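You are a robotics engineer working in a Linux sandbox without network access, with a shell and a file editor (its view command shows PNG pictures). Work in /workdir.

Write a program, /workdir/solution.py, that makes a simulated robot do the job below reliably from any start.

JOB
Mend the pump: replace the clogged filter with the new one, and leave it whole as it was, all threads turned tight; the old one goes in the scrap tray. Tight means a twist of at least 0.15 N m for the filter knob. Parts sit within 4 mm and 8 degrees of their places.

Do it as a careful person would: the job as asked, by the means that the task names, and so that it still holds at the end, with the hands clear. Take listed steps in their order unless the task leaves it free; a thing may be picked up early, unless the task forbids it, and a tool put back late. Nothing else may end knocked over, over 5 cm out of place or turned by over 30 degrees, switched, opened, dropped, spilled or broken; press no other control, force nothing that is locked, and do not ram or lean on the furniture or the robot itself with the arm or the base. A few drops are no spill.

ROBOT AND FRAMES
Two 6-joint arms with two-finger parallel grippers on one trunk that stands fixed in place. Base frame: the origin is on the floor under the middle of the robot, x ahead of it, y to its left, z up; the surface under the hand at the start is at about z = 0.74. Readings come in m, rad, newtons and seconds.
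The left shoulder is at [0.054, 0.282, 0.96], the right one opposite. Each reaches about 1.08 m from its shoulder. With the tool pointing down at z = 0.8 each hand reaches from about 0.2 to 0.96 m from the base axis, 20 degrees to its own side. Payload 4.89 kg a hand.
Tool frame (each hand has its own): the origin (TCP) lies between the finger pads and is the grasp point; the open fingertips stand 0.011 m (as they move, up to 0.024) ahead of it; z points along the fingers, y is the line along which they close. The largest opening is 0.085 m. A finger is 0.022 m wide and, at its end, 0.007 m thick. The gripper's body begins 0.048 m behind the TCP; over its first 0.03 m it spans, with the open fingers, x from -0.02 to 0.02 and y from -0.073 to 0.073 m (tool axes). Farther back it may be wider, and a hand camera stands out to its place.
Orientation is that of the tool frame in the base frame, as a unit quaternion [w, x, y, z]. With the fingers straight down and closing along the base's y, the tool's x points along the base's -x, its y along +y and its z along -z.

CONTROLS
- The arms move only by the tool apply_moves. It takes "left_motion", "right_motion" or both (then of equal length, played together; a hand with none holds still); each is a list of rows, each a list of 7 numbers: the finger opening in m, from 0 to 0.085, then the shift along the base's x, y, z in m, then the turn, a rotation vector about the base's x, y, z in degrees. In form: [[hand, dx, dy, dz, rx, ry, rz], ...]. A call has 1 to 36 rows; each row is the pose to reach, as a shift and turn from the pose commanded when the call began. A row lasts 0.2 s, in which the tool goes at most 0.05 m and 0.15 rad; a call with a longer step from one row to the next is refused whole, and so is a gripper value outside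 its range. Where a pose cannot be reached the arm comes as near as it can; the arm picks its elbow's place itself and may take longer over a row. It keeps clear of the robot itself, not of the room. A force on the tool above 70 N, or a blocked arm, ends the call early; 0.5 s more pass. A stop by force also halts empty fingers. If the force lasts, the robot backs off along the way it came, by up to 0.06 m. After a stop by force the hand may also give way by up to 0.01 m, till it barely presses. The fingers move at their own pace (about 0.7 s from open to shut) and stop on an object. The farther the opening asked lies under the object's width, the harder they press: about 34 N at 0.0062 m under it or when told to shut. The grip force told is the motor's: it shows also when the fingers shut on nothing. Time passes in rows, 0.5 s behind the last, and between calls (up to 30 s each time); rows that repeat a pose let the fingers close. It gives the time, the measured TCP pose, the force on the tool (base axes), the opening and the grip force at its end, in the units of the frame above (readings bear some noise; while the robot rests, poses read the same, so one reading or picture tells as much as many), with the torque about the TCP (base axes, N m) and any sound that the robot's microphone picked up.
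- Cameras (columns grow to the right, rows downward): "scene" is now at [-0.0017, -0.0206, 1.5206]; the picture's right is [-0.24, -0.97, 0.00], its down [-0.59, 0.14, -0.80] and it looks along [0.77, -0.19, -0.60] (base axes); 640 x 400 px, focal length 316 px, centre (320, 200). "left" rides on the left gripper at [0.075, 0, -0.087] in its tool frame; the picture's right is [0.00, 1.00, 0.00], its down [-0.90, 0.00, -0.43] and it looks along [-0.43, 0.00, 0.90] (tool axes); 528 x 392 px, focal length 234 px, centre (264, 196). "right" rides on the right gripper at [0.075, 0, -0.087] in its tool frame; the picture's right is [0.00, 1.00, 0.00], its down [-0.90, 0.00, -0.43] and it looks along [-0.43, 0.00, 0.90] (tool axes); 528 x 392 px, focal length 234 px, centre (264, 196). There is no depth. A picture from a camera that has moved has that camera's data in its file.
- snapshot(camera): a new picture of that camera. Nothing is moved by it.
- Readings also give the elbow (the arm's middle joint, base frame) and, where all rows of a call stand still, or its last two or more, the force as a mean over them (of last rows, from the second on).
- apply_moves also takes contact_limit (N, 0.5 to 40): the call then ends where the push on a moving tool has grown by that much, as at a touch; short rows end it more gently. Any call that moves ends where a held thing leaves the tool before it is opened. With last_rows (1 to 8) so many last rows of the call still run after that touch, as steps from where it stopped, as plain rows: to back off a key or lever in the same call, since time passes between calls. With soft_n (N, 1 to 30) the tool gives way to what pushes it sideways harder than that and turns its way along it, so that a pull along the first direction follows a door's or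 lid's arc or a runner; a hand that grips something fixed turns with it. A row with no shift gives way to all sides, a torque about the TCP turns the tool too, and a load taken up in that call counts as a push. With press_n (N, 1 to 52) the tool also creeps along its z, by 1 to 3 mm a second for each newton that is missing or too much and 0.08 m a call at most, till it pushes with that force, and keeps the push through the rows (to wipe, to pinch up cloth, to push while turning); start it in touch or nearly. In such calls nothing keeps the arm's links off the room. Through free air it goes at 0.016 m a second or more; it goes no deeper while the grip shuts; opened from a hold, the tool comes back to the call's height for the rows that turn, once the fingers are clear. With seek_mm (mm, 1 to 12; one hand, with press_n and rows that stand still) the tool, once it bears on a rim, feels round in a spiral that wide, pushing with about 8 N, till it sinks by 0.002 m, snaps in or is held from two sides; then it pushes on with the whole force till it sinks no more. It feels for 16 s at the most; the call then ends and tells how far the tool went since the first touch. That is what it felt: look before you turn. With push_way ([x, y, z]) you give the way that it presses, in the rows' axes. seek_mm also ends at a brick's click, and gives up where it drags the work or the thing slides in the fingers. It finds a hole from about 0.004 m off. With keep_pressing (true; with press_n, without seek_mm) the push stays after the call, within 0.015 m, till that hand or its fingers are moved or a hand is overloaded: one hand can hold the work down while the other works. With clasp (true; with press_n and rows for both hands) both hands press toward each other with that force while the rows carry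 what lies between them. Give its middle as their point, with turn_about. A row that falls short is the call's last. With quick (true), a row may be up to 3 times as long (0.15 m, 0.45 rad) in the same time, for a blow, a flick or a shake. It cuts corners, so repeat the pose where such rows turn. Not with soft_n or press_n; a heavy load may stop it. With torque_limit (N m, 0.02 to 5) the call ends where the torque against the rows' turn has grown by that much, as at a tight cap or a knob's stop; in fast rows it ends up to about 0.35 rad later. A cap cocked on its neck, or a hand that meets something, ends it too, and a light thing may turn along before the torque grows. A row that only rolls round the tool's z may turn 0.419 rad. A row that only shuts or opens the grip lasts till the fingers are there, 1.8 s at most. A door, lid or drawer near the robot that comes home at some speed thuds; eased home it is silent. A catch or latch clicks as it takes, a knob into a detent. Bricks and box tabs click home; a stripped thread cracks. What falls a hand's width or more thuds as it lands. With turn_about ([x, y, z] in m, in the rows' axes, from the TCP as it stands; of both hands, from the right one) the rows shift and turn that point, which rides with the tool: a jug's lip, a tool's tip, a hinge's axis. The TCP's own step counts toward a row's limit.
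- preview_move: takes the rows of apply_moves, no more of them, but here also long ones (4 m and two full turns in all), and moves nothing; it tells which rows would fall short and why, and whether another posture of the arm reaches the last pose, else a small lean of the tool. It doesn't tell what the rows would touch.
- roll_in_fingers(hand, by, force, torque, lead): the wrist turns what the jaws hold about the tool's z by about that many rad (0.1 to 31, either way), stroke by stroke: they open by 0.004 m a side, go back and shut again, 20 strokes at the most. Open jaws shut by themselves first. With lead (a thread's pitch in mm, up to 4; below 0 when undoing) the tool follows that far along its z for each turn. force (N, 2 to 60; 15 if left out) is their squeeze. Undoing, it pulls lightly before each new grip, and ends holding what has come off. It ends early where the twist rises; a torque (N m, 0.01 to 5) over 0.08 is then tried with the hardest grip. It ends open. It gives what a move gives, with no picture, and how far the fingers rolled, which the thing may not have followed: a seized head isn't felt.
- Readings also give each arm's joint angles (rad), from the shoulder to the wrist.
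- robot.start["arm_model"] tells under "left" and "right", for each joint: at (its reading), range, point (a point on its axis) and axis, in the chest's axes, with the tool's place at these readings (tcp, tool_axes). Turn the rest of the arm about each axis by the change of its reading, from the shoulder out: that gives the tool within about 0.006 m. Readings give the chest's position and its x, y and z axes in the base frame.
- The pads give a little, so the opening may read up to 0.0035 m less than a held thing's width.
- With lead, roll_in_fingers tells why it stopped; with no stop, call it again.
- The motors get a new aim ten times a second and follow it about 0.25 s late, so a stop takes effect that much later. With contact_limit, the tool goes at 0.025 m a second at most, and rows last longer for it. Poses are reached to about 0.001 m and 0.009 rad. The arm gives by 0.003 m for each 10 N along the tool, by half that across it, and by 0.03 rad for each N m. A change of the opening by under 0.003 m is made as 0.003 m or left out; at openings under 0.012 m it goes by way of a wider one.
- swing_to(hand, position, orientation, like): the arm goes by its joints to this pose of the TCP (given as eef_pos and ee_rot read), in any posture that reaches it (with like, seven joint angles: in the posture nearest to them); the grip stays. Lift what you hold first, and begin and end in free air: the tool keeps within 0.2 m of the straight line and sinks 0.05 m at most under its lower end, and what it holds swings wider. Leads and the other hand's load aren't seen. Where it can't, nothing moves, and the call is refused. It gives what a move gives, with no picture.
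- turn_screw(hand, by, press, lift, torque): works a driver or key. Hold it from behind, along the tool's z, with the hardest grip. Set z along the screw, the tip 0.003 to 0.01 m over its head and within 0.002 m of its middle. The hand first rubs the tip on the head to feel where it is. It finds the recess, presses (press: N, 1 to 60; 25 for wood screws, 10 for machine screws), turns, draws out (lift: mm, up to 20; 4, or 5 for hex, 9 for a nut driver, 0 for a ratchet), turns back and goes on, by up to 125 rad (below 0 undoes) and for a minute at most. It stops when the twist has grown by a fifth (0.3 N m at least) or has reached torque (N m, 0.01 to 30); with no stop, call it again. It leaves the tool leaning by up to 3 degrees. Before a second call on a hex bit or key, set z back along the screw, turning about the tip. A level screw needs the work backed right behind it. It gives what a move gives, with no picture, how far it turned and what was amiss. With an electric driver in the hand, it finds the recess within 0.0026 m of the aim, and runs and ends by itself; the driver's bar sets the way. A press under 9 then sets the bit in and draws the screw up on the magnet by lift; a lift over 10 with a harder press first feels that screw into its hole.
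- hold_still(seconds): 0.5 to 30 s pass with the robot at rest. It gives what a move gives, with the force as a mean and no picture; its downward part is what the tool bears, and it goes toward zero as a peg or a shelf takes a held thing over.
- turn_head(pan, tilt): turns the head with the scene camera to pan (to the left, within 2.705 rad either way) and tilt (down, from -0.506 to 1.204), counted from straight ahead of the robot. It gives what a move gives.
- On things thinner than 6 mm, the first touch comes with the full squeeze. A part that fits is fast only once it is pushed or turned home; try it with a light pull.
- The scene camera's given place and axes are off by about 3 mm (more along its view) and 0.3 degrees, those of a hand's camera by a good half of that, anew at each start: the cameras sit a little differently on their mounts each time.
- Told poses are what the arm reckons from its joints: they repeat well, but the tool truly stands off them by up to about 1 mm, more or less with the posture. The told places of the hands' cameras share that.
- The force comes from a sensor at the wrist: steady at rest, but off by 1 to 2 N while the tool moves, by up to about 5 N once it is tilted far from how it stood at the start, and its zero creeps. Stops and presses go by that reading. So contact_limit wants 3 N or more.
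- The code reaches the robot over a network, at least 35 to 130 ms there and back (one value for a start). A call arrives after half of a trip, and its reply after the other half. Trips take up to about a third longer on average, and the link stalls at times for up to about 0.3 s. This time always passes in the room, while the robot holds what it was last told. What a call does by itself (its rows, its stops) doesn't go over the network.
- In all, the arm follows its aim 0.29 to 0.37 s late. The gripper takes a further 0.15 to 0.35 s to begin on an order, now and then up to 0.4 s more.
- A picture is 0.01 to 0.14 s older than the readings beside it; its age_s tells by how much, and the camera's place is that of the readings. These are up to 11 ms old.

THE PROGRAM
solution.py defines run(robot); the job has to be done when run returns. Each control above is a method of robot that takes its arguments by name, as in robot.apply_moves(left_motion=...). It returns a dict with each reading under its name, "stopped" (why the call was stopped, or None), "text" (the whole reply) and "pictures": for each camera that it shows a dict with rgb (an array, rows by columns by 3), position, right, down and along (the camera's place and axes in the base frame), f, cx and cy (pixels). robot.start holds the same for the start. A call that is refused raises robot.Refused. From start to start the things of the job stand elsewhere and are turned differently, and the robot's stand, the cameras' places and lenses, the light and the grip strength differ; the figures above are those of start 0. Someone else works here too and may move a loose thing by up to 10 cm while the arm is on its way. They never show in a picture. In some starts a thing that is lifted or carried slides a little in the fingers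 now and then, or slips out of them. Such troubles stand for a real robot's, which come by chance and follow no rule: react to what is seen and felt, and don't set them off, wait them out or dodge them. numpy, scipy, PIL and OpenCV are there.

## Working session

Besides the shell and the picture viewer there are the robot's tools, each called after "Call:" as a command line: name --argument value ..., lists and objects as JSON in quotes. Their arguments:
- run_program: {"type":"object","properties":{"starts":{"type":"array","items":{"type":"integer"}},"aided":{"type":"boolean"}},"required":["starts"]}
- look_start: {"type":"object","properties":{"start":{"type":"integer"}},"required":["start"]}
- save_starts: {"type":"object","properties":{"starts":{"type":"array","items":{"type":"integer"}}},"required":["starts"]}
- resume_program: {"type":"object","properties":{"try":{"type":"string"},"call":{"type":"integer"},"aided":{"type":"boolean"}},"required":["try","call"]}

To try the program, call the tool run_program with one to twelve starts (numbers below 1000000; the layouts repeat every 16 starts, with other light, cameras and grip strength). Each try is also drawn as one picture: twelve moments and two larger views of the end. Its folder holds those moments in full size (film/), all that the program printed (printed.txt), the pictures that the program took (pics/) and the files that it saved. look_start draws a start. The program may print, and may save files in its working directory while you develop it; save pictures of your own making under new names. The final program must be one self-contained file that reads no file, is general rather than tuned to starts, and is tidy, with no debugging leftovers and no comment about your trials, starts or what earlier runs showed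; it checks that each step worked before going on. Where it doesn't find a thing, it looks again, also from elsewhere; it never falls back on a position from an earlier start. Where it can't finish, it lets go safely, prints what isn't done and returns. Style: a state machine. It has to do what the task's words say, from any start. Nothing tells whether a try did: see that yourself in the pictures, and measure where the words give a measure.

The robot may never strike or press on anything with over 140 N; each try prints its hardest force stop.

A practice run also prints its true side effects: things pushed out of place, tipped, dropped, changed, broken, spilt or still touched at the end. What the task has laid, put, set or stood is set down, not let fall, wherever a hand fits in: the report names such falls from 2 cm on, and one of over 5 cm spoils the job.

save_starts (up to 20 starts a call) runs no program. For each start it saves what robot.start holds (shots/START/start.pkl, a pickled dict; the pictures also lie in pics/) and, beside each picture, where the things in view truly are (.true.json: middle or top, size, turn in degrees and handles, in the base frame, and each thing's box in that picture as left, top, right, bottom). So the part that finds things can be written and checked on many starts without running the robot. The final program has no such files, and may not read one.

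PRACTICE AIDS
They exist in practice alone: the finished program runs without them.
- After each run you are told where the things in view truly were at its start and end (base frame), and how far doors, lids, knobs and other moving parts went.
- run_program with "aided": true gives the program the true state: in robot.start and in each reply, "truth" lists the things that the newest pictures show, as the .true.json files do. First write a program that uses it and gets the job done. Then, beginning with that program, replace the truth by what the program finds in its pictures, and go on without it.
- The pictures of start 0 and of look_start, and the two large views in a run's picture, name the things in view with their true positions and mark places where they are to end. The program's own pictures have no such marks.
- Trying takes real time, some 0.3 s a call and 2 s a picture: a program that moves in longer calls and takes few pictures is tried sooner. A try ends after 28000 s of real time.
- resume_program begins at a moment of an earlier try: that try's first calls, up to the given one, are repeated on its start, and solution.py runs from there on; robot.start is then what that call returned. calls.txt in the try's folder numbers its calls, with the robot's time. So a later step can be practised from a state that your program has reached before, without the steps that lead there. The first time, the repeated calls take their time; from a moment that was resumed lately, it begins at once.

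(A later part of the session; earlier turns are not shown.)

```bash
cd /workdir; ls; cat dev/mk.sh; wc -l dev/vis.py dev/ctl.py dev/log.py; cat dev/vis.py
```

```text
__pycache__
dev
m1.png
m2.png
pics
runs
shots
solution.py
start0
summ.py
#!/bin/sh
# mk.sh [extra files]: vis + ctl + extras -> solution.py
cd /workdir; cat dev/vis.py dev/ctl.py "$@" > solution.py; cat dev/vis.py dev/ctl.py > dev/sol.py; python -c "import ast;ast.parse(open('solution.py').read())"; wc -l solution.py
  408 dev/vis.py
 1016 dev/ctl.py
   76 dev/log.py
 1500 total
import copy
from contextlib import suppress
from dataclasses import dataclass, replace
from enum import Enum, auto
from functools import lru_cache
from itertools import product
from typing import NamedTuple

import cv2
import numpy as np
from scipy.spatial.transform import Rotation

# ---------------------------------------------------------------- the kit (metres, base frame)

EX, EY, UP = np.eye(3)
FLAT = EX + EY
TABLE, BOARD, TRAY_FLOOR, NEST_TOP, BODY_TOP, ROD_TIP = .740, .754, .758, .778, .814, .871
BORE = .0035
TILE = .04      # side of the squares in which the table is searched

BLACK = 12      # added to pixel values before their logarithm is taken
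# Weights on the step in log red, green and blue from the surroundings to a thing.
DARK, BLUE, BROWN, WHITE, PALE, ANY = (-.4, -.35, -.25), (-.6, 0., .6), (.6, 0., -.6), (.25, .25, .6), (.7, 0., -.4), None


class Pose(NamedTuple):
    centre: np.ndarray
    axis: np.ndarray    # from the foot to the top
    vague: bool = False     # only the place is known


class Jaws(NamedTuple):
    open: float         # to get round a part
    holding: float      # what the opening reads while it is held
    shut: float         # asked for to hold it
    play: float = .003  # by which that reading may differ


@dataclass(frozen=True, eq=False)
class Part:
    name: str
    points: np.ndarray  # its hull about its centre, with z along its axis
    tint: tuple
    seat: float = 0.    # height of its foot on the pump
    bores: tuple = ()   # the ends that show a hole: 1 top, -1 foot
    jaws: Jaws = None
    tips: float = 0.    # height of the fingertips above its foot

    @property
    def radius(self):
        return self.points[:, 0].max()

    @property
    def height(self):
        return np.ptp(self.points[:, 2])


def circle(radius, z, n=48):
    angle = np.linspace(0, 2 * np.pi, n, endpoint=False)
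    return np.stack([radius * np.cos(angle), radius * np.sin(angle), np.full(n, z)], 1)


def turned(*profile):
    """Hull points of a turned part from its (radius, height) profile."""
    return np.vstack([circle(r, h - profile[-1][1] / 2) for r, h in profile])


def corners(x, y, z):
    return np.array(list(product(x, y, z)))


KNOB = Part('knob', turned((.0153, 0), (.0155, .0125), (.01, .0165), (.002, .018)),
            DARK, .866, (-1,), Jaws(.05, .03, .02), .0025)
PLATE = Part('end plate', turned((.0248, 0), (.025, .001), (.025, .004), (.013, .014)),
             BLUE, .852, (1, -1), Jaws(.046, .026, .018), .0052)
CAGE = Part('cage', turned((.0235, 0), (.0235, .038)), WHITE, BODY_TOP, (1,), Jaws(.068, .047, .042), .016)
# Felt is soft: only a light grip leaves its bore wide enough for the rod.
OLD = Part('clogged filter', turned((.019, 0), (.019, .034)), ANY, BODY_TOP, (1, -1), Jaws(.056, .0325, .0315), .012)
NEW = replace(OLD, name='new filter', tint=WHITE, jaws=Jaws(.056, .0322, .0315))
LABEL = Part('pump label', corners((-.0125, .0125), (-.021, .021), (.028,)), PALE, .7935)
MENDED = [NEW, CAGE, PLATE, KNOB]
PLATE_RIM = Jaws(.07, .05, .043)
# For taking a part without knowing how it lies.
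ANYHOW = {KNOB: Jaws(.062, .0245, .012, .0095), PLATE: Jaws(.078, .034, .012, .019), CAGE: Jaws(.085, .052, .041, .009),
          OLD: Jaws(.075, .032, .022, .008), NEW: Jaws(.075, .032, .022, .008)}


def unit(v):
    return v / np.linalg.norm(v, axis=-1, keepdims=True)


def span(a, b):
    """Level distance between two points."""
    return float(np.linalg.norm((a - b)[:2]))


def placed(points, pose):
    u = unit(np.cross(EY if abs(pose.axis[1]) < .7 else EX, pose.axis))
    return pose.centre + points @ np.array([u, np.cross(pose.axis, u), pose.axis])


def standing(part, place, level):
    return Pose(place * FLAT + (level + part.height / 2) * UP, UP)


def lying(pose):
    return abs(pose.axis[2]) < .3


def underside(part, pose):
    return placed(part.points, pose)[:, 2].min()


def tip_ahead(opening):
    """How far the fingertips stand ahead of the TCP."""
    return float(np.interp(opening, [0, .02, .03, .04, .05, .06, .07, .085],
                           [.0237, .0239, .0232, .0222, .0205, .0186, .0159, .0107]))


# ---------------------------------------------------------------- seeing

class Picture:
    """A camera picture with its geometry and a mask of the pixels that count."""

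    def __init__(self, shot, correction=0.):
        self.axes = np.array([shot['right'], shot['down'], shot['along']], float)
        self.origin = np.array(shot['position'], float) + correction
        self.f, self.middle = shot['f'], np.array([shot['cx'], shot['cy']]) - .5
        self.rgb = cv2.GaussianBlur(shot['rgb'].astype(np.float32), (0, 0), .6)
        self.clear = np.ones(self.rgb.shape[:2], np.uint8)

    def project(self, points):
        q = (points - self.origin) @ self.axes.T
        return self.middle + self.f * q[..., :2] / np.maximum(q[..., 2:], 1e-3)

    def shows(self, point):
        return (np.abs(self.project(point) - self.middle) < 1.1 * self.middle).all()

    def seen_from(self, position, frame):
        """The same picture with its camera given in another frame."""
        other = copy.copy(self)
        other.origin, other.axes = (self.origin - position) @ frame, self.axes @ frame
        return other

    def without(self, *bodies):
        """The same picture with these convex bodies masked."""
        other = copy.copy(self)
        other.clear = self.clear.copy()
        for points in bodies:
            pixels = np.clip(self.project(points), -5000, 5000).round().astype(np.int32)
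            cv2.fillConvexPoly(other.clear, cv2.convexHull(pixels), 0)
        return other

    def balanced(self, points):
        """The same picture without its colour cast, if enough of these grey points show."""
        colour, seen = self.sample(self.project(points)[None])
        other = copy.copy(self)
        if seen.sum() > 20:
            grey = np.median(colour[seen], axis=0)
            other.rgb = (self.rgb + BLACK) * np.exp(grey.mean() - grey) - BLACK
        return other

    def sample(self, pixels):
        """Log colour at a 2-D array of pixels, and which of them count."""
        grid = pixels.astype(np.float32)
        colour = cv2.remap(self.rgb, grid, None, cv2.INTER_LINEAR, borderMode=cv2.BORDER_REPLICATE)
        return np.log(colour + BLACK), cv2.remap(self.clear, grid, None, cv2.INTER_NEAREST) > 0

    def colour(self, points):
        """Median log colour of the points."""
        colour, seen = self.sample(self.project(points)[None])
        return np.median(colour[seen] if seen.any() else colour[0], axis=0)

    def plan_view(self, middle, reach, level, cell):
        """Level grid of points round a place, with their log colours and mask."""
        steps = np.arange(-reach, reach, cell)
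        points = middle * FLAT + np.stack(np.meshgrid(steps, steps, [level], indexing='ij'), -1)[:, :, 0]
        return (points, *self.sample(self.project(points)))


def gripper_shades(opening):
    """Convex bodies (tool axes) that cover the gripper in its own camera's view."""
    tip, half = tip_ahead(opening), opening / 2
    side = [corners((-.012, .012), (half, half + .009), (tip + .001, tip - .04)),
            corners((-.015, .015), (half + .001, half + .02), (tip - .036, tip - .05)),
            np.vstack([corners((-.02, .02), (half + .004, half + .038), (tip - .04, tip - .05)),
                       corners((-.02, .028), (.012, .078), (-.06, -.065))])]
    return side + [body * [1, -1, 1] for body in side] + [corners((-.02, .025), (-.04, .04), (-.046, -.065))]


def contrast(tint, step):
    return np.linalg.norm(step, axis=-1) / 1.7 if tint is ANY else step @ np.array(tint)


def outline(picture, points, n):
    """Evenly spaced points on the silhouette of a convex body, and their outward normals in the picture."""
    pixels = picture.project(points)
    order = cv2.convexHull(pixels.astype(np.float32), returnPoints=False)[:, 0]
    order = np.append(order, order[0])
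    sides = np.diff(pixels[order], axis=0)
    length = np.append(0, np.cumsum(np.linalg.norm(sides, axis=1)))
    at = (np.arange(n) + .5) / n * length[-1]
    normals = unit(sides[np.searchsorted(length, at) - 1]) @ np.array([[0, -1], [1, 0]])
    return np.stack([np.interp(at, length, c) for c in points[order].T], 1), normals


def find_edges(picture, points, normals, tint, reach):
    """Offset (pixels) and strength (0 to 1, NaN if masked) of the best edge along each normal."""
    t = np.arange(-np.ceil(reach) - 2, np.ceil(reach) + 2.1, .5)
    colour, seen = picture.sample(picture.project(points)[:, None] + t[:, None] * normals[:, None])
    step = contrast(tint, colour[:, :-4] - colour[:, 4:]) * (seen[:, :-4] & seen[:, 4:])
    t, rows, middle = t[2:-2], np.arange(len(points)), seen.shape[1] // 2
    best = np.argmax(step * np.exp(-.5 * (t / reach) ** 2), axis=1)
    near = np.clip(best[:, None] + np.arange(-3, 4), 0, len(t) - 1)
    light = np.exp(2.2 * colour)    # lenses blur light, not its logarithm
    weight = (np.sum((light[:, :-4] - light[:, 4:]) ** 2, axis=-1) * (step > 0))[rows[:, None], near] + 1e-9
    strength = np.where(seen[:, middle - 2:middle + 3].all(1), np.clip(step[rows, best] / .25, 0, 1), np.nan)
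    return (weight * t[near]).sum(1) / weight.sum(1), strength


def facing_end(picture, pose):
    return 1 if (picture.origin - pose.centre) @ pose.axis > 0 else -1


def end_ring(picture, part, pose, radius):
    """A circle on the end face that is turned to the camera."""
    return placed(circle(radius, facing_end(picture, pose) * part.height / 2), pose)


def match(picture, part, pose, reach, bore=False):
    """Compare a part's outline with the picture.

    Gives the outline's points, how far each moves outward (pixels) per shift, the offsets to the
    edges found, their weights, and the share of the visible outline that lies on an edge.
    """
    points, normals = outline(picture, placed(part.points, pose), 80)
    offset, strength = find_edges(picture, points, normals, part.tint, reach)
    if bore and facing_end(picture, pose) in part.bores:
        hole = outline(picture, end_ring(picture, part, pose, BORE), 20)
        both = zip((points, normals, offset, strength), (*hole, *find_edges(picture, *hole, DARK, min(reach, 4))))
        points, normals, offset, strength = map(np.concatenate, both)
    score = np.nansum(strength * np.exp(-.5 * (offset / .9) ** 2)) / max(np.isfinite(strength).sum(), 32)
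    weight = np.nan_to_num(strength) / (1 + (2 * offset / reach) ** 2) ** 2
    depth = np.maximum((points - picture.origin) @ picture.axes[2], .01)
    slope = np.sum(normals * (picture.project(points) - picture.middle), axis=1)
    pull = (picture.f * normals @ picture.axes[:2] - slope[:, None] * picture.axes[2]) / depth[:, None]
    return points, pull, offset, weight, score


def narrowing(reach):
    return [reach] * 2 + [max(reach / 2, 2.)] * 2 + [2.] * 3


def solve(jacobian, offset, weight, total):
    """One weighted least squares step for unknowns with a unit normal prior."""
    return np.linalg.solve(jacobian.T @ (weight[:, None] * jacobian) + np.eye(len(total)),
                           jacobian.T @ (weight * offset) - total)


def fit(picture, part, pose, shifts, turns=(), reach=6., bore=False):
    """Slide a part's outline onto the picture's edges; gives the pose and its score.

    shifts and turns are the free directions and axes, each scaled by its expected error.
    """
    total = np.zeros(len(shifts) + len(turns))
    for reach in narrowing(reach):
        points, pull, offset, weight, score = match(picture, part, pose, reach, bore)
        columns = [pull @ s for s in shifts] + [np.sum(pull * np.cross(a, points - pose.centre), 1) for a in turns]
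        step = solve(np.stack(columns, 1), offset, weight, total)
        total += step
        turn = Rotation.from_rotvec(step[len(shifts):] @ np.reshape(turns, (-1, 3)))
        pose = Pose(pose.centre + step[:len(shifts)] @ np.array(shifts), turn.apply(pose.axis))
    return pose, score


def level_shifts(error):
    return [error * EX, error * EY]


def calibrate(views, pump):
    """Pump axis and the camera's mounting error (tool axes) from (picture, tool rotation) views of the end plate."""
    total, place_error, mount_error = np.zeros(5), .01, .003
    for reach in narrowing(8.):
        rows = []
        for picture, rotation in views:
            place = pump + place_error * np.append(total[:2], 0) - mount_error * rotation @ total[2:]
            pose = Pose(place + (PLATE.seat + PLATE.height / 2) * UP, UP)
            _, pull, offset, weight, score = match(picture, PLATE, pose, reach)
            rows.append((np.hstack([place_error * pull[:, :2], -mount_error * pull @ rotation]), offset, weight, [score]))
        jacobian, offset, weight, scores = map(np.concatenate, zip(*rows))
        total += solve(jacobian, offset, weight, total)
    return pump + place_error * np.append(total[:2], 0), mount_error * total[2:], scores.min()


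def bore_darkness(picture, part, pose):
    """How much darker the middle of the facing end is than the face round it."""
    return float(np.mean(picture.colour(end_ring(picture, part, pose, .0075))
                         - picture.colour(end_ring(picture, part, pose, .0016))))


def pump_by_label(picture, pump):
    """The pump's axis from its label, and the score of that fit."""
    guesses = [Pose(pump + LABEL.seat * UP + shift * EX, -EX) for shift in (0, -.004, .004)]
    pose, score = max((fit(picture, LABEL, guess, level_shifts(.005), [.03 * UP], 4.) for guess in guesses),
                      key=lambda found: found[1])
    return pose.centre * FLAT, score


def standout(picture, part, pose, shifts):
    """How far a part's outline parts it from its surroundings on opposite sides (0 to 1), for each of these shifts."""
    points, normals = outline(picture, placed(part.points, pose), 24)
    pixels = picture.project(points + shifts[:, None])
    across = normals * .004 * picture.f / np.linalg.norm(pose.centre - picture.origin)
    (inner, rim, outer), seen = zip(*(picture.sample(pixels + k * across) for k in (-1, -.4, 1.5)))
    seen = np.all(seen, axis=0)
    step = np.maximum(contrast(part.tint, inner - outer), contrast(part.tint, rim - outer) * (part is CAGE))
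    step = np.tanh(np.maximum(step, 0) / .25)
    opposite = np.where(np.roll(seen, 12, axis=1), np.roll(step, 12, axis=1), .5)
    return (np.sqrt(step * opposite) * seen).sum(1) / np.maximum(seen.sum(1), 14)


def resting_poses(part, place, level):
    """The ways in which a part may rest on a level."""
    two_ended = part is PLATE or part.bores != (1, -1)
    axes = [UP, -UP][:1 + two_ended] + list(circle(1, 0, 8)[:0 if part is PLATE else 8 if two_ended else 4])
    return [Pose(place * FLAT + (level + (part.height / 2 if axis[2] else part.radius)) * UP, axis) for axis in axes]


def best_in_tile(picture, part, pose):
    """(measure, pose) for the few places within its tile at which a resting pose stands out most."""
    steps = np.linspace(-.45, .45, 10) * TILE
    shifts = corners(steps, steps, [0])
    measures = standout(picture, part, pose, shifts)
    for best in np.argsort(-measures)[:20]:
        if measures[best] > .25:
            yield measures[best], pose._replace(centre=pose.centre + shifts[best])
            measures[np.linalg.norm(shifts - shifts[best], axis=1) < .009] = 0


def soiled(picture, part, pose):
    """Whether a filter is brown rather than white."""
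    red, _, blue = picture.colour(pose.centre + circle(.01, part.radius if lying(pose) else part.height / 2))
    return red - blue > .36


def looks_bored(picture, part, pose):
    """How much (0 to 1) the facing end looks like a face with a bore; the cage's other end is open."""
    if part is not CAGE:
        return np.clip((bore_darkness(picture, part, pose) - .1) / .25, 0, 1)
    colour, seen = picture.sample(picture.project(np.array([end_ring(picture, part, pose, r) for r in (.009, .013, .018)])))
    return np.clip((.24 - colour[seen][:, 2].std()) / .12, 0, 1) if seen.any() else .5


def settle(picture, part, pose):
    """Fit a resting part; the score also weighs its colour and whether it shows a bore where it should."""
    sight = picture.origin - pose.centre
    scale = picture.f / np.linalg.norm(sight)
    turns = [.4 * UP] if lying(pose) else []
    found, score = fit(picture, part, pose, level_shifts(.01) + [.001 * UP], turns, np.clip(.006 * scale, 3, 10))
    pose = Pose(found.centre * FLAT + pose.centre * UP, found.axis)
    legible = np.clip(2.5 * abs(unit(sight) @ pose.axis) - .5, 0, 1) * (BORE * scale > 2)
    score -= .3 * legible * abs(looks_bored(picture, part, pose) - (facing_end(picture, pose) in part.bores))
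    return pose, score * (part not in (OLD, NEW) or soiled(picture, part, pose) == (part is OLD))


def novelty(picture, before, part, middle, reach, grey):
    """Points over the grey board, and how much each looks like the middle of a part that an earlier picture lacks."""
    cell, level = .001, BOARD + .7 * part.radius
    (points, now, seen), (_, then, seen_then) = (p.plan_view(middle, reach, level, cell) for p in (picture, before))
    seen = cv2.erode((seen & seen_then).astype(np.uint8), np.ones((3, 3)))
    change = np.minimum(*(contrast(part.tint or BROWN, now - ground) for ground in (then, grey)))
    change = cv2.GaussianBlur(change.astype(np.float32), (0, 0), 1.)
    likeness = cv2.GaussianBlur(np.clip(change, 0, .5) * seen, (0, 0), .75 * part.radius / cell)
    if part is KNOB:    # only its sharp rim tells it from its shadow
        slopes = np.stack(np.gradient(change), -1) * seen[..., None]
        likeness *= np.mean([np.roll(np.minimum(20 * abs(slopes @ way), 2), np.rint(-way * part.radius / cell).astype(int), (0, 1))
                             for way in circle(1, 0, 32)[:, :2]], axis=0)
    return points, likeness


def find_tray(picture, middle, reach):
    """The middle of the red tray, or None."""
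    cell = .003
    points, colour, seen = picture.plan_view(middle, reach, (BOARD + NEST_TOP) / 2, cell)
    red = (colour[..., 0] - colour[..., 1:].max(-1) > .7) & seen
    count, _, boxes, _ = cv2.connectedComponentsWithStats(red.astype(np.uint8))
    trays = [box for box in boxes[1:] if .09 < min(box[2:4]) * cell and max(box[2:4]) * cell < .17 and box[4] * cell ** 2 > .005]
    if not trays:
        return None
    left, top, width, height, _ = max(trays, key=lambda box: box[4])
    return (points[top, left] + points[top + height - 1, left + width - 1]) / 2 * FLAT


def find_pump(picture, middle, reach):
    """The place that looks most like the whole pump in its nest on the board, and how much it does."""
    def colour(*offsets):
        return np.mean([picture.plan_view(middle + [x, side * y, 0], reach, z, .003)[1]
                        for x, y, z in offsets for side in (1, -1)], axis=0)

    blue = colour((-.025, .012, .812), (-.02, .023, BODY_TOP), (-.019, .004, .856), (-.008, .02, .856))
    pale = colour((-.028, .012, .795), (-.028, .004, .787), (-.023, .004, .833), (-.02, .011, .833))
    dark = colour((0, .004, .882), (-.013, .004, .875))
    nest = colour((-.041, .02, .768), (-.036, .03, NEST_TOP))
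    board = colour((-.065, .02, BOARD), (-.03, .06, BOARD))
    signs = [contrast(BLUE, blue - pale), contrast(DARK, dark - pale), contrast(DARK, board - pale), contrast(BLUE, board - nest)]
    likeness = np.prod(np.clip(signs, 0, 1), axis=0) ** .25
    best = np.unravel_index(np.argmax(likeness), likeness.shape)
    return picture.plan_view(middle, reach, 0., .003)[0][best], float(likeness[best])
```

```bash
cd /workdir; sed -n 1,480p dev/ctl.py
```

```text
# ---------------------------------------------------------------- moving

DOWN = np.diag([-1., 1., -1.])      # tool axes in a hand frame: the base frame, for a hand that points down
WIDE = .085
BRISK, GENTLE, CREEP = .04, .01, .003   # metres a row


class Setback(Exception):
    """A step did not work out; the job goes on from a fresh look."""


class GiveUp(Exception):
    """The job cannot be finished."""


class Stance(NamedTuple):
    """A TCP pose: yaw about the vertical, then a forward tilt of the fingers, in degrees."""
    position: np.ndarray
    yaw: float = 0.
    tilt: float = 0.

    @property
    def frame(self):
        return Rotation.from_euler('ZY', [self.yaw, -self.tilt], degrees=True).as_matrix()

    def shifted(self, by):
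        return self._replace(position=self.position + by)

    def raised(self, by):
        return self.shifted(by * UP)

    def carry(self, points):
        """Base coordinates of points given in the hand frame."""
        return self.position + points @ self.frame.T

    def toward(self, goal, pace, swing=7.):
        """Even steps to the goal."""
        count = int(max(1, np.ceil(np.linalg.norm(goal.position - self.position) / pace),
                        np.ceil(np.hypot(goal.yaw - self.yaw, goal.tilt - self.tilt) / swing)))
        return [Stance(*(a + (b - a) * i / count for a, b in zip(self, goal))) for i in range(1, count + 1)]


@dataclass
class Load:
    """What a hand holds, in the hand frame."""
    part: Part
    pose: Pose
    jaws: Jaws
    marks: np.ndarray = None    # where it showed in the picture when it was gripped
    caged: bool = False         # the cage may hang under the end plate
    slid: bool = False

    @property
    def shape(self):
        """The part as the fingers leave it: felt is squashed between them."""
        squash = (self.jaws.holding + .001) / (2 * self.part.radius) if self.part in (OLD, NEW) else 1.
        return replace(self.part, points=self.part.points * [1, squash, 1])

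    @property
    def points(self):
        points = placed(self.shape.points[::4], self.pose)
        return np.vstack([points, placed(CAGE.points[::4], cage_under(self.pose))]) if self.caged else points

    @property
    def margin(self):
        """Room to leave under it."""
        return .024 if self.slid else .01


def cage_under(plate):
    return Pose(plate.centre - plate.axis * (PLATE.height + CAGE.height) / 2, plate.axis)


def lattice(x, y, z, cell):
    return corners(*(np.linspace(a, b, int(np.ceil((b - a) / cell)) + 1) for a, b in (x, y, z)))


@lru_cache
def gripper_body(opening):
    """Points that fill the fingers, the gripper, its camera and the wrist (hand frame)."""
    tip, half = tip_ahead(opening), opening / 2
    side = np.vstack([lattice((-.011, .011), (half, half + .007), (tip - .007, tip), .008),
                      lattice((-.011, .011), (half, half + .013), (tip - .04, tip - .007), .012),
                      lattice((-.018, .018), (half, half + .033), (tip - .055, tip - .043), .012),
                      lattice((-.02, .02), (0, .075), (-.1, -.06), .02)])
    return np.vstack([side, side * [1, -1, 1], lattice((-.057, .04), (-.038, .038), (-.2, -.08), .025),
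                      lattice((.04, .1), (-.02, .02), (-.125, -.08), .02),
                      lattice((-.05, .05), (-.05, .05), (-.36, -.22), .035)]) @ DOWN


class Hand:
    """One arm: its reach, its moves, its camera and its load."""

    def __init__(self, robot, side):
        self.robot, self.side, self.reply = robot, side, robot.start
        model, chest = robot.start['arm_model'][side], np.array(robot.start['chest position'])
        joints, axes = np.array(model['point']) + chest, np.array(model['axis'])
        self.shoulder, self.sense = joints[0], np.sign(axes[0][2])
        self.offset = (joints[6] - joints[0]) @ axes[1]
        self.arm = sum(np.linalg.norm(np.cross(joints[b] - joints[a], axes[1])) for a, b in ((1, 3), (3, 4)))
        self.wrist = abs((joints[6] - joints[5]) @ axes[5])
        self.tool = abs((np.array(model['tcp']) + chest - joints[5]) @ axes[6])
        self.rest = Stance(np.array([.48, np.copysign(.42, self.shoulder[1]), 1.08]))
        self.opening, self.load, self.mount = WIDE, None, np.zeros(3)
        self.resync()

    def read(self, name):
        return np.array(self.reply[f'{self.side}_{name}'])

    @property
    def position(self):
        return self.read('eef_pos')

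    @property
    def frame(self):
        return Rotation.from_quat(np.roll(self.read('ee_rot'), -1)).as_matrix() @ DOWN

    def resync(self):
        """Take the measured pose for the commanded one."""
        frame, joints = self.frame, np.degrees(self.read('joint angles'))
        yaw, near = np.degrees(np.arctan2(-frame[0, 1], frame[1, 1])), self.sense * (joints[0] - joints[6])
        tilt = np.degrees(np.arctan2(frame[2, 0], frame[2, 2]))
        self.aim, self.aim_frame = Stance(self.position, near + (yaw - near + 180) % 360 - 180, tilt), frame

    def heading(self, wrist):
        """Direction (rad) of the arm's plane that puts the wrist at this place."""
        way = wrist - self.shoulder
        return np.arctan2(way[1], way[0]) - np.arcsin(np.clip(self.offset / np.hypot(*way[:2]), -1, 1))

    def unwound(self, stance):
        """The same stance with its yaw counted within the wrist's range."""
        near = np.degrees(self.heading(stance.position))
        return stance._replace(yaw=near + (stance.yaw - near + 180) % 360 - 180)

    def slack(self, stance):
        """How far a stance lies inside the arm's reach and the wrist's range; below 0 if outside."""
        frame = stance.frame
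        wrist = stance.position + self.tool * frame[:, 2]
        heading = self.heading(wrist)
        normal = np.array([-np.sin(heading), np.cos(heading), 0])
        link = unit(np.cross(normal, frame[:, 2]))
        stretch = np.linalg.norm(wrist - self.shoulder - self.offset * normal - self.wrist * link)
        roll = max(abs(np.arctan2(link @ frame[:, 1], link @ frame[:, 0])),
                   abs(np.radians(stance.yaw) - self.heading(stance.position)))
        own_side = stance.position[1] * np.sign(self.shoulder[1])
        return min(self.arm - stretch, stretch - .25, own_side + .26, .2 * (2.8 - roll), .3 * (.85 - abs(normal @ frame[:, 2])))

    def steps_through(self, stances, pace):
        steps = [self.aim]
        for goal in stances:
            steps += steps[-1].toward(goal, pace)
        return steps

    def way_to(self, goal):
        """Steps to a stance: straight, or with the hand set upright in between where only that stays within reach."""
        upright = [self.aim._replace(tilt=0), goal._replace(tilt=0)]
        ways = [self.steps_through(stops + [goal], .015) for stops in ([], upright[:1], upright[1:], upright)]
        return max(ways, key=lambda way: min(.005, *map(self.slack, way)))

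    def call(self, control, **arguments):
        """Run one control; gives why it stopped, if it did."""
        self.reply = getattr(self.robot, control)(**arguments)
        return self.reply['stopped']

    def play(self, steps, **options):
        rows = [[self.opening, *(step.position - self.aim.position),
                 *Rotation.from_matrix(step.frame @ self.aim_frame.T).as_rotvec(degrees=True)] for step in steps]
        stopped = self.call('apply_moves', **{f'{self.side}_motion': np.array(rows).tolist()}, **options)
        if stopped:
            self.resync()
        else:
            self.aim, self.aim_frame = steps[-1], steps[-1].frame
        return stopped

    def move(self, way, pace=GENTLE, **options):
        """Go through the stances; gives whether something stopped the hand on the way."""
        steps = self.steps_through(way, pace)
        stopped, steps = None, steps[1:] + steps[-1:]
        while steps and not stopped:
            stopped, steps = self.play(steps[:36], **options), steps[36:]
            self.check_grip('left the tool' in (stopped or ''))
        if not stopped and not options:
            error = self.position - self.aim.position
            self.aim = self.aim.shifted(error if np.linalg.norm(error) > .003 else .4 * error)
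        return bool(stopped)

    def feel(self, goal, force=4., pace=CREEP):
        """Move until the goal or a touch; gives the way that is left."""
        self.move([goal], pace, contact_limit=force)
        return float(np.linalg.norm(goal.position - self.position))

    def grip(self, opening):
        if abs(opening - self.opening) > .001:
            self.opening = opening
            self.play([self.aim])

    def wait(self, seconds):
        self.call('hold_still', seconds=seconds)

    def shut(self, jaws):
        """Shut the fingers on a part; the grip on the new filter is taken anew until its opening is just right."""
        opening = jaws.shut
        for tries_left in (3, 2, 1, 0):
            self.grip(opening)
            self.wait(2.)
            error = jaws.holding - self.read('gripper_width')
            if jaws is not NEW.jaws or abs(error) < .001 or not tries_left:
                return
            opening += error / 2
            self.grip(jaws.open)

    def roll(self, **arguments):
        """Turn the knob stroke by stroke; gives why that ended, if it ended early."""
        stopped = self.call('roll_in_fingers', hand=self.side, **arguments)
        self.resync()
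        self.opening = float(self.read('gripper_width'))
        return stopped or ''

    def holds(self, jaws):
        return abs(self.read('gripper_width') - jaws.holding) < jaws.play and self.read('grip_force') > .7

    def check_grip(self, gone=False):
        if self.load and (gone or self.read('gripper_width') < self.load.jaws.holding - self.load.jaws.play - .001):
            part, self.load = self.load.part, None
            raise Setback(f'the {part.name} slipped out of the fingers')

    def body(self):
        points = gripper_body(self.opening if self.load is None else self.load.jaws.holding)
        return points if self.load is None else np.vstack([points, self.load.points])

    def carried(self):
        """The load's pose in the base frame."""
        return Pose(self.position + self.frame @ self.load.pose.centre, self.frame @ self.load.pose.axis)

    def lowest(self):
        return (self.position + self.load.points @ self.frame.T)[:, 2].min()

    def stance_for(self, load, place, level, yaw, tilt):
        """The stance that puts a load over a place with its underside on a level."""
        frame = Stance(place, yaw, tilt).frame
        lowest = (load.points @ frame.T)[:, 2].min()
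        return self.unwound(Stance((place - frame @ load.pose.centre) * FLAT + (level - lowest) * UP, yaw, tilt))

    def look(self):
        tool = self.frame @ DOWN
        picture = Picture(self.robot.snapshot(camera=self.side)['pictures'][self.side], tool @ self.mount)
        return picture.without(*(self.position + body @ tool.T for body in gripper_shades(self.read('gripper_width'))))

    def track(self, picture):
        """Where the ends of the load show in the picture, and whether they were made out."""
        picture, shape = picture.seen_from(self.position, self.frame), self.load.shape
        pose, score = fit(picture, shape, self.load.pose, [.002 * EX, .001 * EY, .002 * UP], [.05 * EY], bore=True)
        marks = picture.project(placed(corners([0], [0], [-shape.height / 2, shape.height / 2]), pose))
        holed = facing_end(picture, pose) in shape.bores and bore_darkness(picture, shape, pose) > .25
        return marks, holed or score > .45

    def take_hold(self, part, pose, jaws):
        """Note how a part that rests at this pose sits in the shut fingers."""
        picture, frame = self.look(), self.frame
        centre = (pose.centre - self.position) @ frame
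        self.load = Load(part, Pose(centre * [1, 0, 1], pose.axis @ frame), jaws)
        level = [shift @ frame for shift in level_shifts(.002)]
        found, score = fit(picture.seen_from(self.position, frame), self.load.shape, self.load.pose, level, bore=True)
        if score > .4:
            self.load.pose = found
        self.load.marks = self.track(picture)[0]

    def check_load(self):
        """Look whether the load has slid in the fingers; gives the picture."""
        picture = self.look()
        marks, clear = self.track(picture)
        if not clear or np.linalg.norm(marks - self.load.marks, axis=1).max() > 3:
            self.load.slid = True
            self.check_grip(not self.holds(self.load.jaws))
        return picture

    def cage_hangs(self, picture):
        """Whether the cage has come along under the end plate in the fingers."""
        picture = picture.seen_from(self.position, self.frame).without(placed(1.08 * PLATE.points, self.load.pose))
        return fit(picture, CAGE, cage_under(self.load.pose), level_shifts(.001), reach=3.)[1] > .4


def jaws_for(part, pose):
    if pose.vague:
        return ANYHOW[part]
    return PLATE_RIM if part is PLATE and pose.axis[2] < 0 else part.jaws


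def bearing(direction):
    return np.degrees(np.arctan2(direction[1], direction[0]))


def grasp_stance(part, pose, yaw, tilt):
    """The stance that puts the pads on a resting part from above."""
    frame = Stance(pose.centre, yaw, tilt).frame
    tips = underside(part, pose) + (part.radius - .008 if lying(pose) else part.tips) + .011 * abs(frame[2, 0])
    point = (pose.centre - .008 * frame[:, 2]) * FLAT + tips * UP
    return Stance(point + tip_ahead(jaws_for(part, pose).holding) * frame[:, 2], yaw, tilt)


def tipping_stance(part, pose, yaw, tilts):
    """The slanted grip that keeps the fingertips off the table both before and after the part is tipped."""
    point = pose.centre + .005 * UP * (part is PLATE)
    heights = np.array([point[2] - underside(part, pose), part.height / 2 if lying(pose) else part.radius])
    sin, cos = np.sin(np.radians(tilts)), np.cos(np.radians(tilts))
    aside, depth = np.linalg.solve(np.stack([sin, -cos], 1), .002 - heights + .011 * abs(sin))
    tips = [np.clip(aside, -.005, .005), 0, tip_ahead(jaws_for(part, pose).holding) - min(depth, .008)]
    return Stance(point + Stance(point, yaw, tilts[0]).frame @ tips, yaw, tilts[0])


# ---------------------------------------------------------------- the bench

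class Bench:
    """Where things were last seen, and the room that they leave."""

    def __init__(self, pump, tray):
        self.pump, self.tray = pump, tray
        self.stack = [OLD, CAGE, PLATE, KNOB]
        self.loose = {}
        self.before = None  # the board from above, while the knob was still on the pump
        self.doubts = []    # (part, place) where a part was thought to be but was not got

    @property
    def bare_board(self):
        return self.pump + lattice((-.085, .085), (-.11, .25), (BOARD, BOARD), .015)

    def in_tray(self, place, room=.05):
        return np.abs(place - self.tray)[:2].max() < room

    def level(self, place):
        if self.in_tray(place):
            return TRAY_FLOOR
        return BOARD if (np.abs(place - self.pump)[:2] < (.095, .26)).all() else TABLE

    def levels(self, place, reach):
        return {self.level(place + offset) for offset in circle(reach, 0, 8)}

    def in_the_open(self, place):
        """Whether a loose part can rest here: on the clear part of the table or on the board, but not in the nest."""
        x, y, _ = place - self.pump
        return -.4 < x < (.11 if y > -.3 else 0) and -.58 < y < .47 and max(abs(x), abs(y)) > .045

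    def covered(self):
        """Whether the end plate stands on the cage, off the pump."""
        return PLATE in self.loose and CAGE in self.loose and span(self.loose[PLATE].centre, self.loose[CAGE].centre) < .01

    def note(self, part, pose):
        self.loose[part] = pose
        if part is PLATE and underside(part, pose) > self.level(pose.centre) + .03:
            self.loose[CAGE] = cage_under(pose)

    def forget(self, part):
        self.doubts.append((part, self.loose.pop(part).centre))

    def clearance(self, points, above=0., but=()):
        """Least distance from the points to the things whose tops lie above a level."""
        q, z = points - self.pump, points[:, 2]

        def square(offset):
            return np.abs(offset[:, :2]).max(1)

        columns = [(np.full(len(z), -1.), TABLE), (np.maximum(abs(q[:, 0]) - .095, abs(q[:, 1]) - .26), BOARD),
                   (square(q) - .041, NEST_TOP), (square(q) - .028, BODY_TOP), (square(q - .042 * EX) - .015, .81),
                   (np.hypot(q[:, 0], q[:, 1]) - .025, .889 if KNOB in self.stack else ROD_TIP),
                   (abs(square(points - self.tray) - .052) - .003, .776)]
        for part, pose in self.loose.items():
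            if part not in but:
                reach = np.hypot(part.radius, part.height / 2 * lying(pose))
                columns.append((np.linalg.norm((points - pose.centre)[:, :2], axis=1) - reach,
                                2 * pose.centre[2] - underside(part, pose)))
        leaflet = np.maximum(.89 * (.113 - q[:, 0]) + .45 * (z - TABLE), abs(q[:, 1]) - .31)
        return min(leaflet.min(), *(np.maximum(aside, z - top).min() for aside, top in columns if top > above))

    def masked(self, picture, but):
        """The picture without the pump and the parts whose places are known."""
        pump = [corners((-.042, .042), (-.042, .042), (BOARD, NEST_TOP)), corners((-.029, .029), (-.029, .029), (NEST_TOP, BODY_TOP)),
                corners((.028, .058), (-.01, .01), (.785, .808)), corners((-.004, .004), (-.004, .004), (BODY_TOP, ROD_TIP))]
        parts = [(part, standing(part, self.pump, part.seat)) for part in self.stack]
        parts += [(part, pose) for part, pose in self.loose.items() if part is not but and {part, but} != {PLATE, CAGE}]
        picture = picture.without(*(self.pump + body for body in pump), *(placed(part.points, pose) for part, pose in parts))
        return picture.balanced(self.bare_board)

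    def guesses(self, picture, part, middle, reach):
        """Resting poses of a part round a place that are worth a closer look, with the levels that they rest on."""
        steps, upright, toppled = np.arange(-reach, reach + .01, TILE), [], []
        rises = (0, CAGE.height) if part is PLATE and CAGE not in self.stack else (0,)
        unreadable = {BOARD} if part is KNOB else set()     # dark on dark
        for tile in filter(picture.shows, middle * FLAT + corners(steps, steps, [BOARD])):
            for level, rise in product(self.levels(tile, .7 * TILE) - unreadable, rises):
                for resting in resting_poses(part, tile, level + rise)[:1 if rise else None]:
                    for measure, pose in best_in_tile(picture, part, resting):
                        if self.in_the_open(pose.centre) and level in self.levels(pose.centre, .008):
                            (toppled if lying(pose) else upright).append((measure, level, pose))
        return [guess[1:] for kind in (upright, toppled) for guess in sorted(kind, key=lambda guess: -guess[0])[:40]]

    def doubt(self, part, points):
        """How often a part was sought in vain at these points."""
        return sum(np.linalg.norm((points - place)[..., :2], axis=-1) < .02 for p, place in self.doubts if p is part)

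    def sightings(self, picture, part, middle, reach):
        """(score, pose) of what may be the loose part round a place, best first."""
        picture, known, found = self.masked(picture, part), self.loose.get(part), []
        for level, pose in self.guesses(picture, part, middle, reach) + ([(self.level(known.centre), known)] if known else []):
            pose, score = settle(picture, part, pose)
            if self.in_the_open(pose.centre) and level in self.levels(pose.centre, .004):
                score *= standout(picture, part, pose, np.zeros((1, 3)))[0] ** .5
                expected = known and span(known.centre, pose.centre) < .02 and known.axis @ pose.axis > .9
                found.append((score + .1 * bool(expected) - .15 * self.doubt(part, pose.centre), pose))
        return sorted(found, key=lambda sighting: -sighting[0])

    def newcomers(self, picture, part):
        """The vague pose, if any, that a part has on the board by what has changed there since the start."""
        picture = self.masked(picture, part)
        points, likeness = novelty(picture, self.before, part, self.pump, .29, picture.colour(self.bare_board))
        x, y, _ = (points - self.pump).transpose(2, 0, 1)
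        edge = .005 if part is KNOB else part.radius
        free = (-.095 - edge < x) & (x < .095) & (abs(y) < .26 + edge) & (np.maximum(abs(x), abs(y)) > .054)
        likeness *= free & (np.abs(points - self.tray)[..., :2].max(-1) > .064)
        likeness *= (likeness == cv2.dilate(likeness, np.ones((9, 9)))) * .7 ** self.doubt(part, points)
        best = np.unravel_index(likeness.argmax(), likeness.shape)
        return [standing(part, points[best], self.level(points[best]))._replace(vague=True)] if likeness[best] > .12 else []

    def read_stack(self, picture):
        """What is on the rod, from the bottom up; a filter inside the cage is taken from memory."""
        def score(part):
            pose = standing(part, self.pump, part.seat + .002 * (part is KNOB))
            return fit(picture, part, pose, level_shifts(.0005) + [.0015 * UP], reach=4.)[1]

        stack = []
        for part, least in ((KNOB, .4), (PLATE, .55), (CAGE, .3)):
            if score(part) > (least if stack or part is not CAGE else .6):
                stack.insert(0, part)
                picture = picture.without(placed(1.08 * part.points, standing(part, self.pump, part.seat)))
        if stack:
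            return [part for part in self.stack if part in (OLD, NEW)] + stack
        if score(OLD) < .6:
            return []
        return [OLD if soiled(picture.balanced(self.bare_board), OLD, standing(OLD, self.pump, OLD.seat)) else NEW]


# ---------------------------------------------------------------- the job

class State(Enum):
    FIND_PUMP = auto()
    CALIBRATE = auto()
    INSPECT = auto()
    SEARCH = auto()
    UNSCREW = auto()
    TAKE_OFF = auto()
    PARK = auto()
    SCRAP = auto()
    FETCH = auto()
    STAND_UP = auto()
    RESCUE = auto()
    FIT = auto()
    START_THREAD = auto()
    RUN_DOWN = auto()
    TIGHTEN = auto()
    RECOVER = auto()
    FINISH = auto()
    DONE = auto()


class Job:
    """The state machine: each state is the method of its name and gives the next state."""

    MOST_STEPS, MOST_SETBACKS = 200, 25
    TWIST = .25     # N m on the knob
    THREAD = 25.    # rad from the start of its thread to its seat

    def __init__(self, robot):
        self.robot = robot
        self.hands = [Hand(robot, 'left'), Hand(robot, 'right')]
        self.main = self.hand = self.bench = None
        self.part = None    # the loose part that is being sought or fetched
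        self.tight = self.calibrated = False
        self.run_on = 0.    # rad that the knob has been rolled down
        self.misses = []    # (part, hand, yaw) of grasps that failed
```

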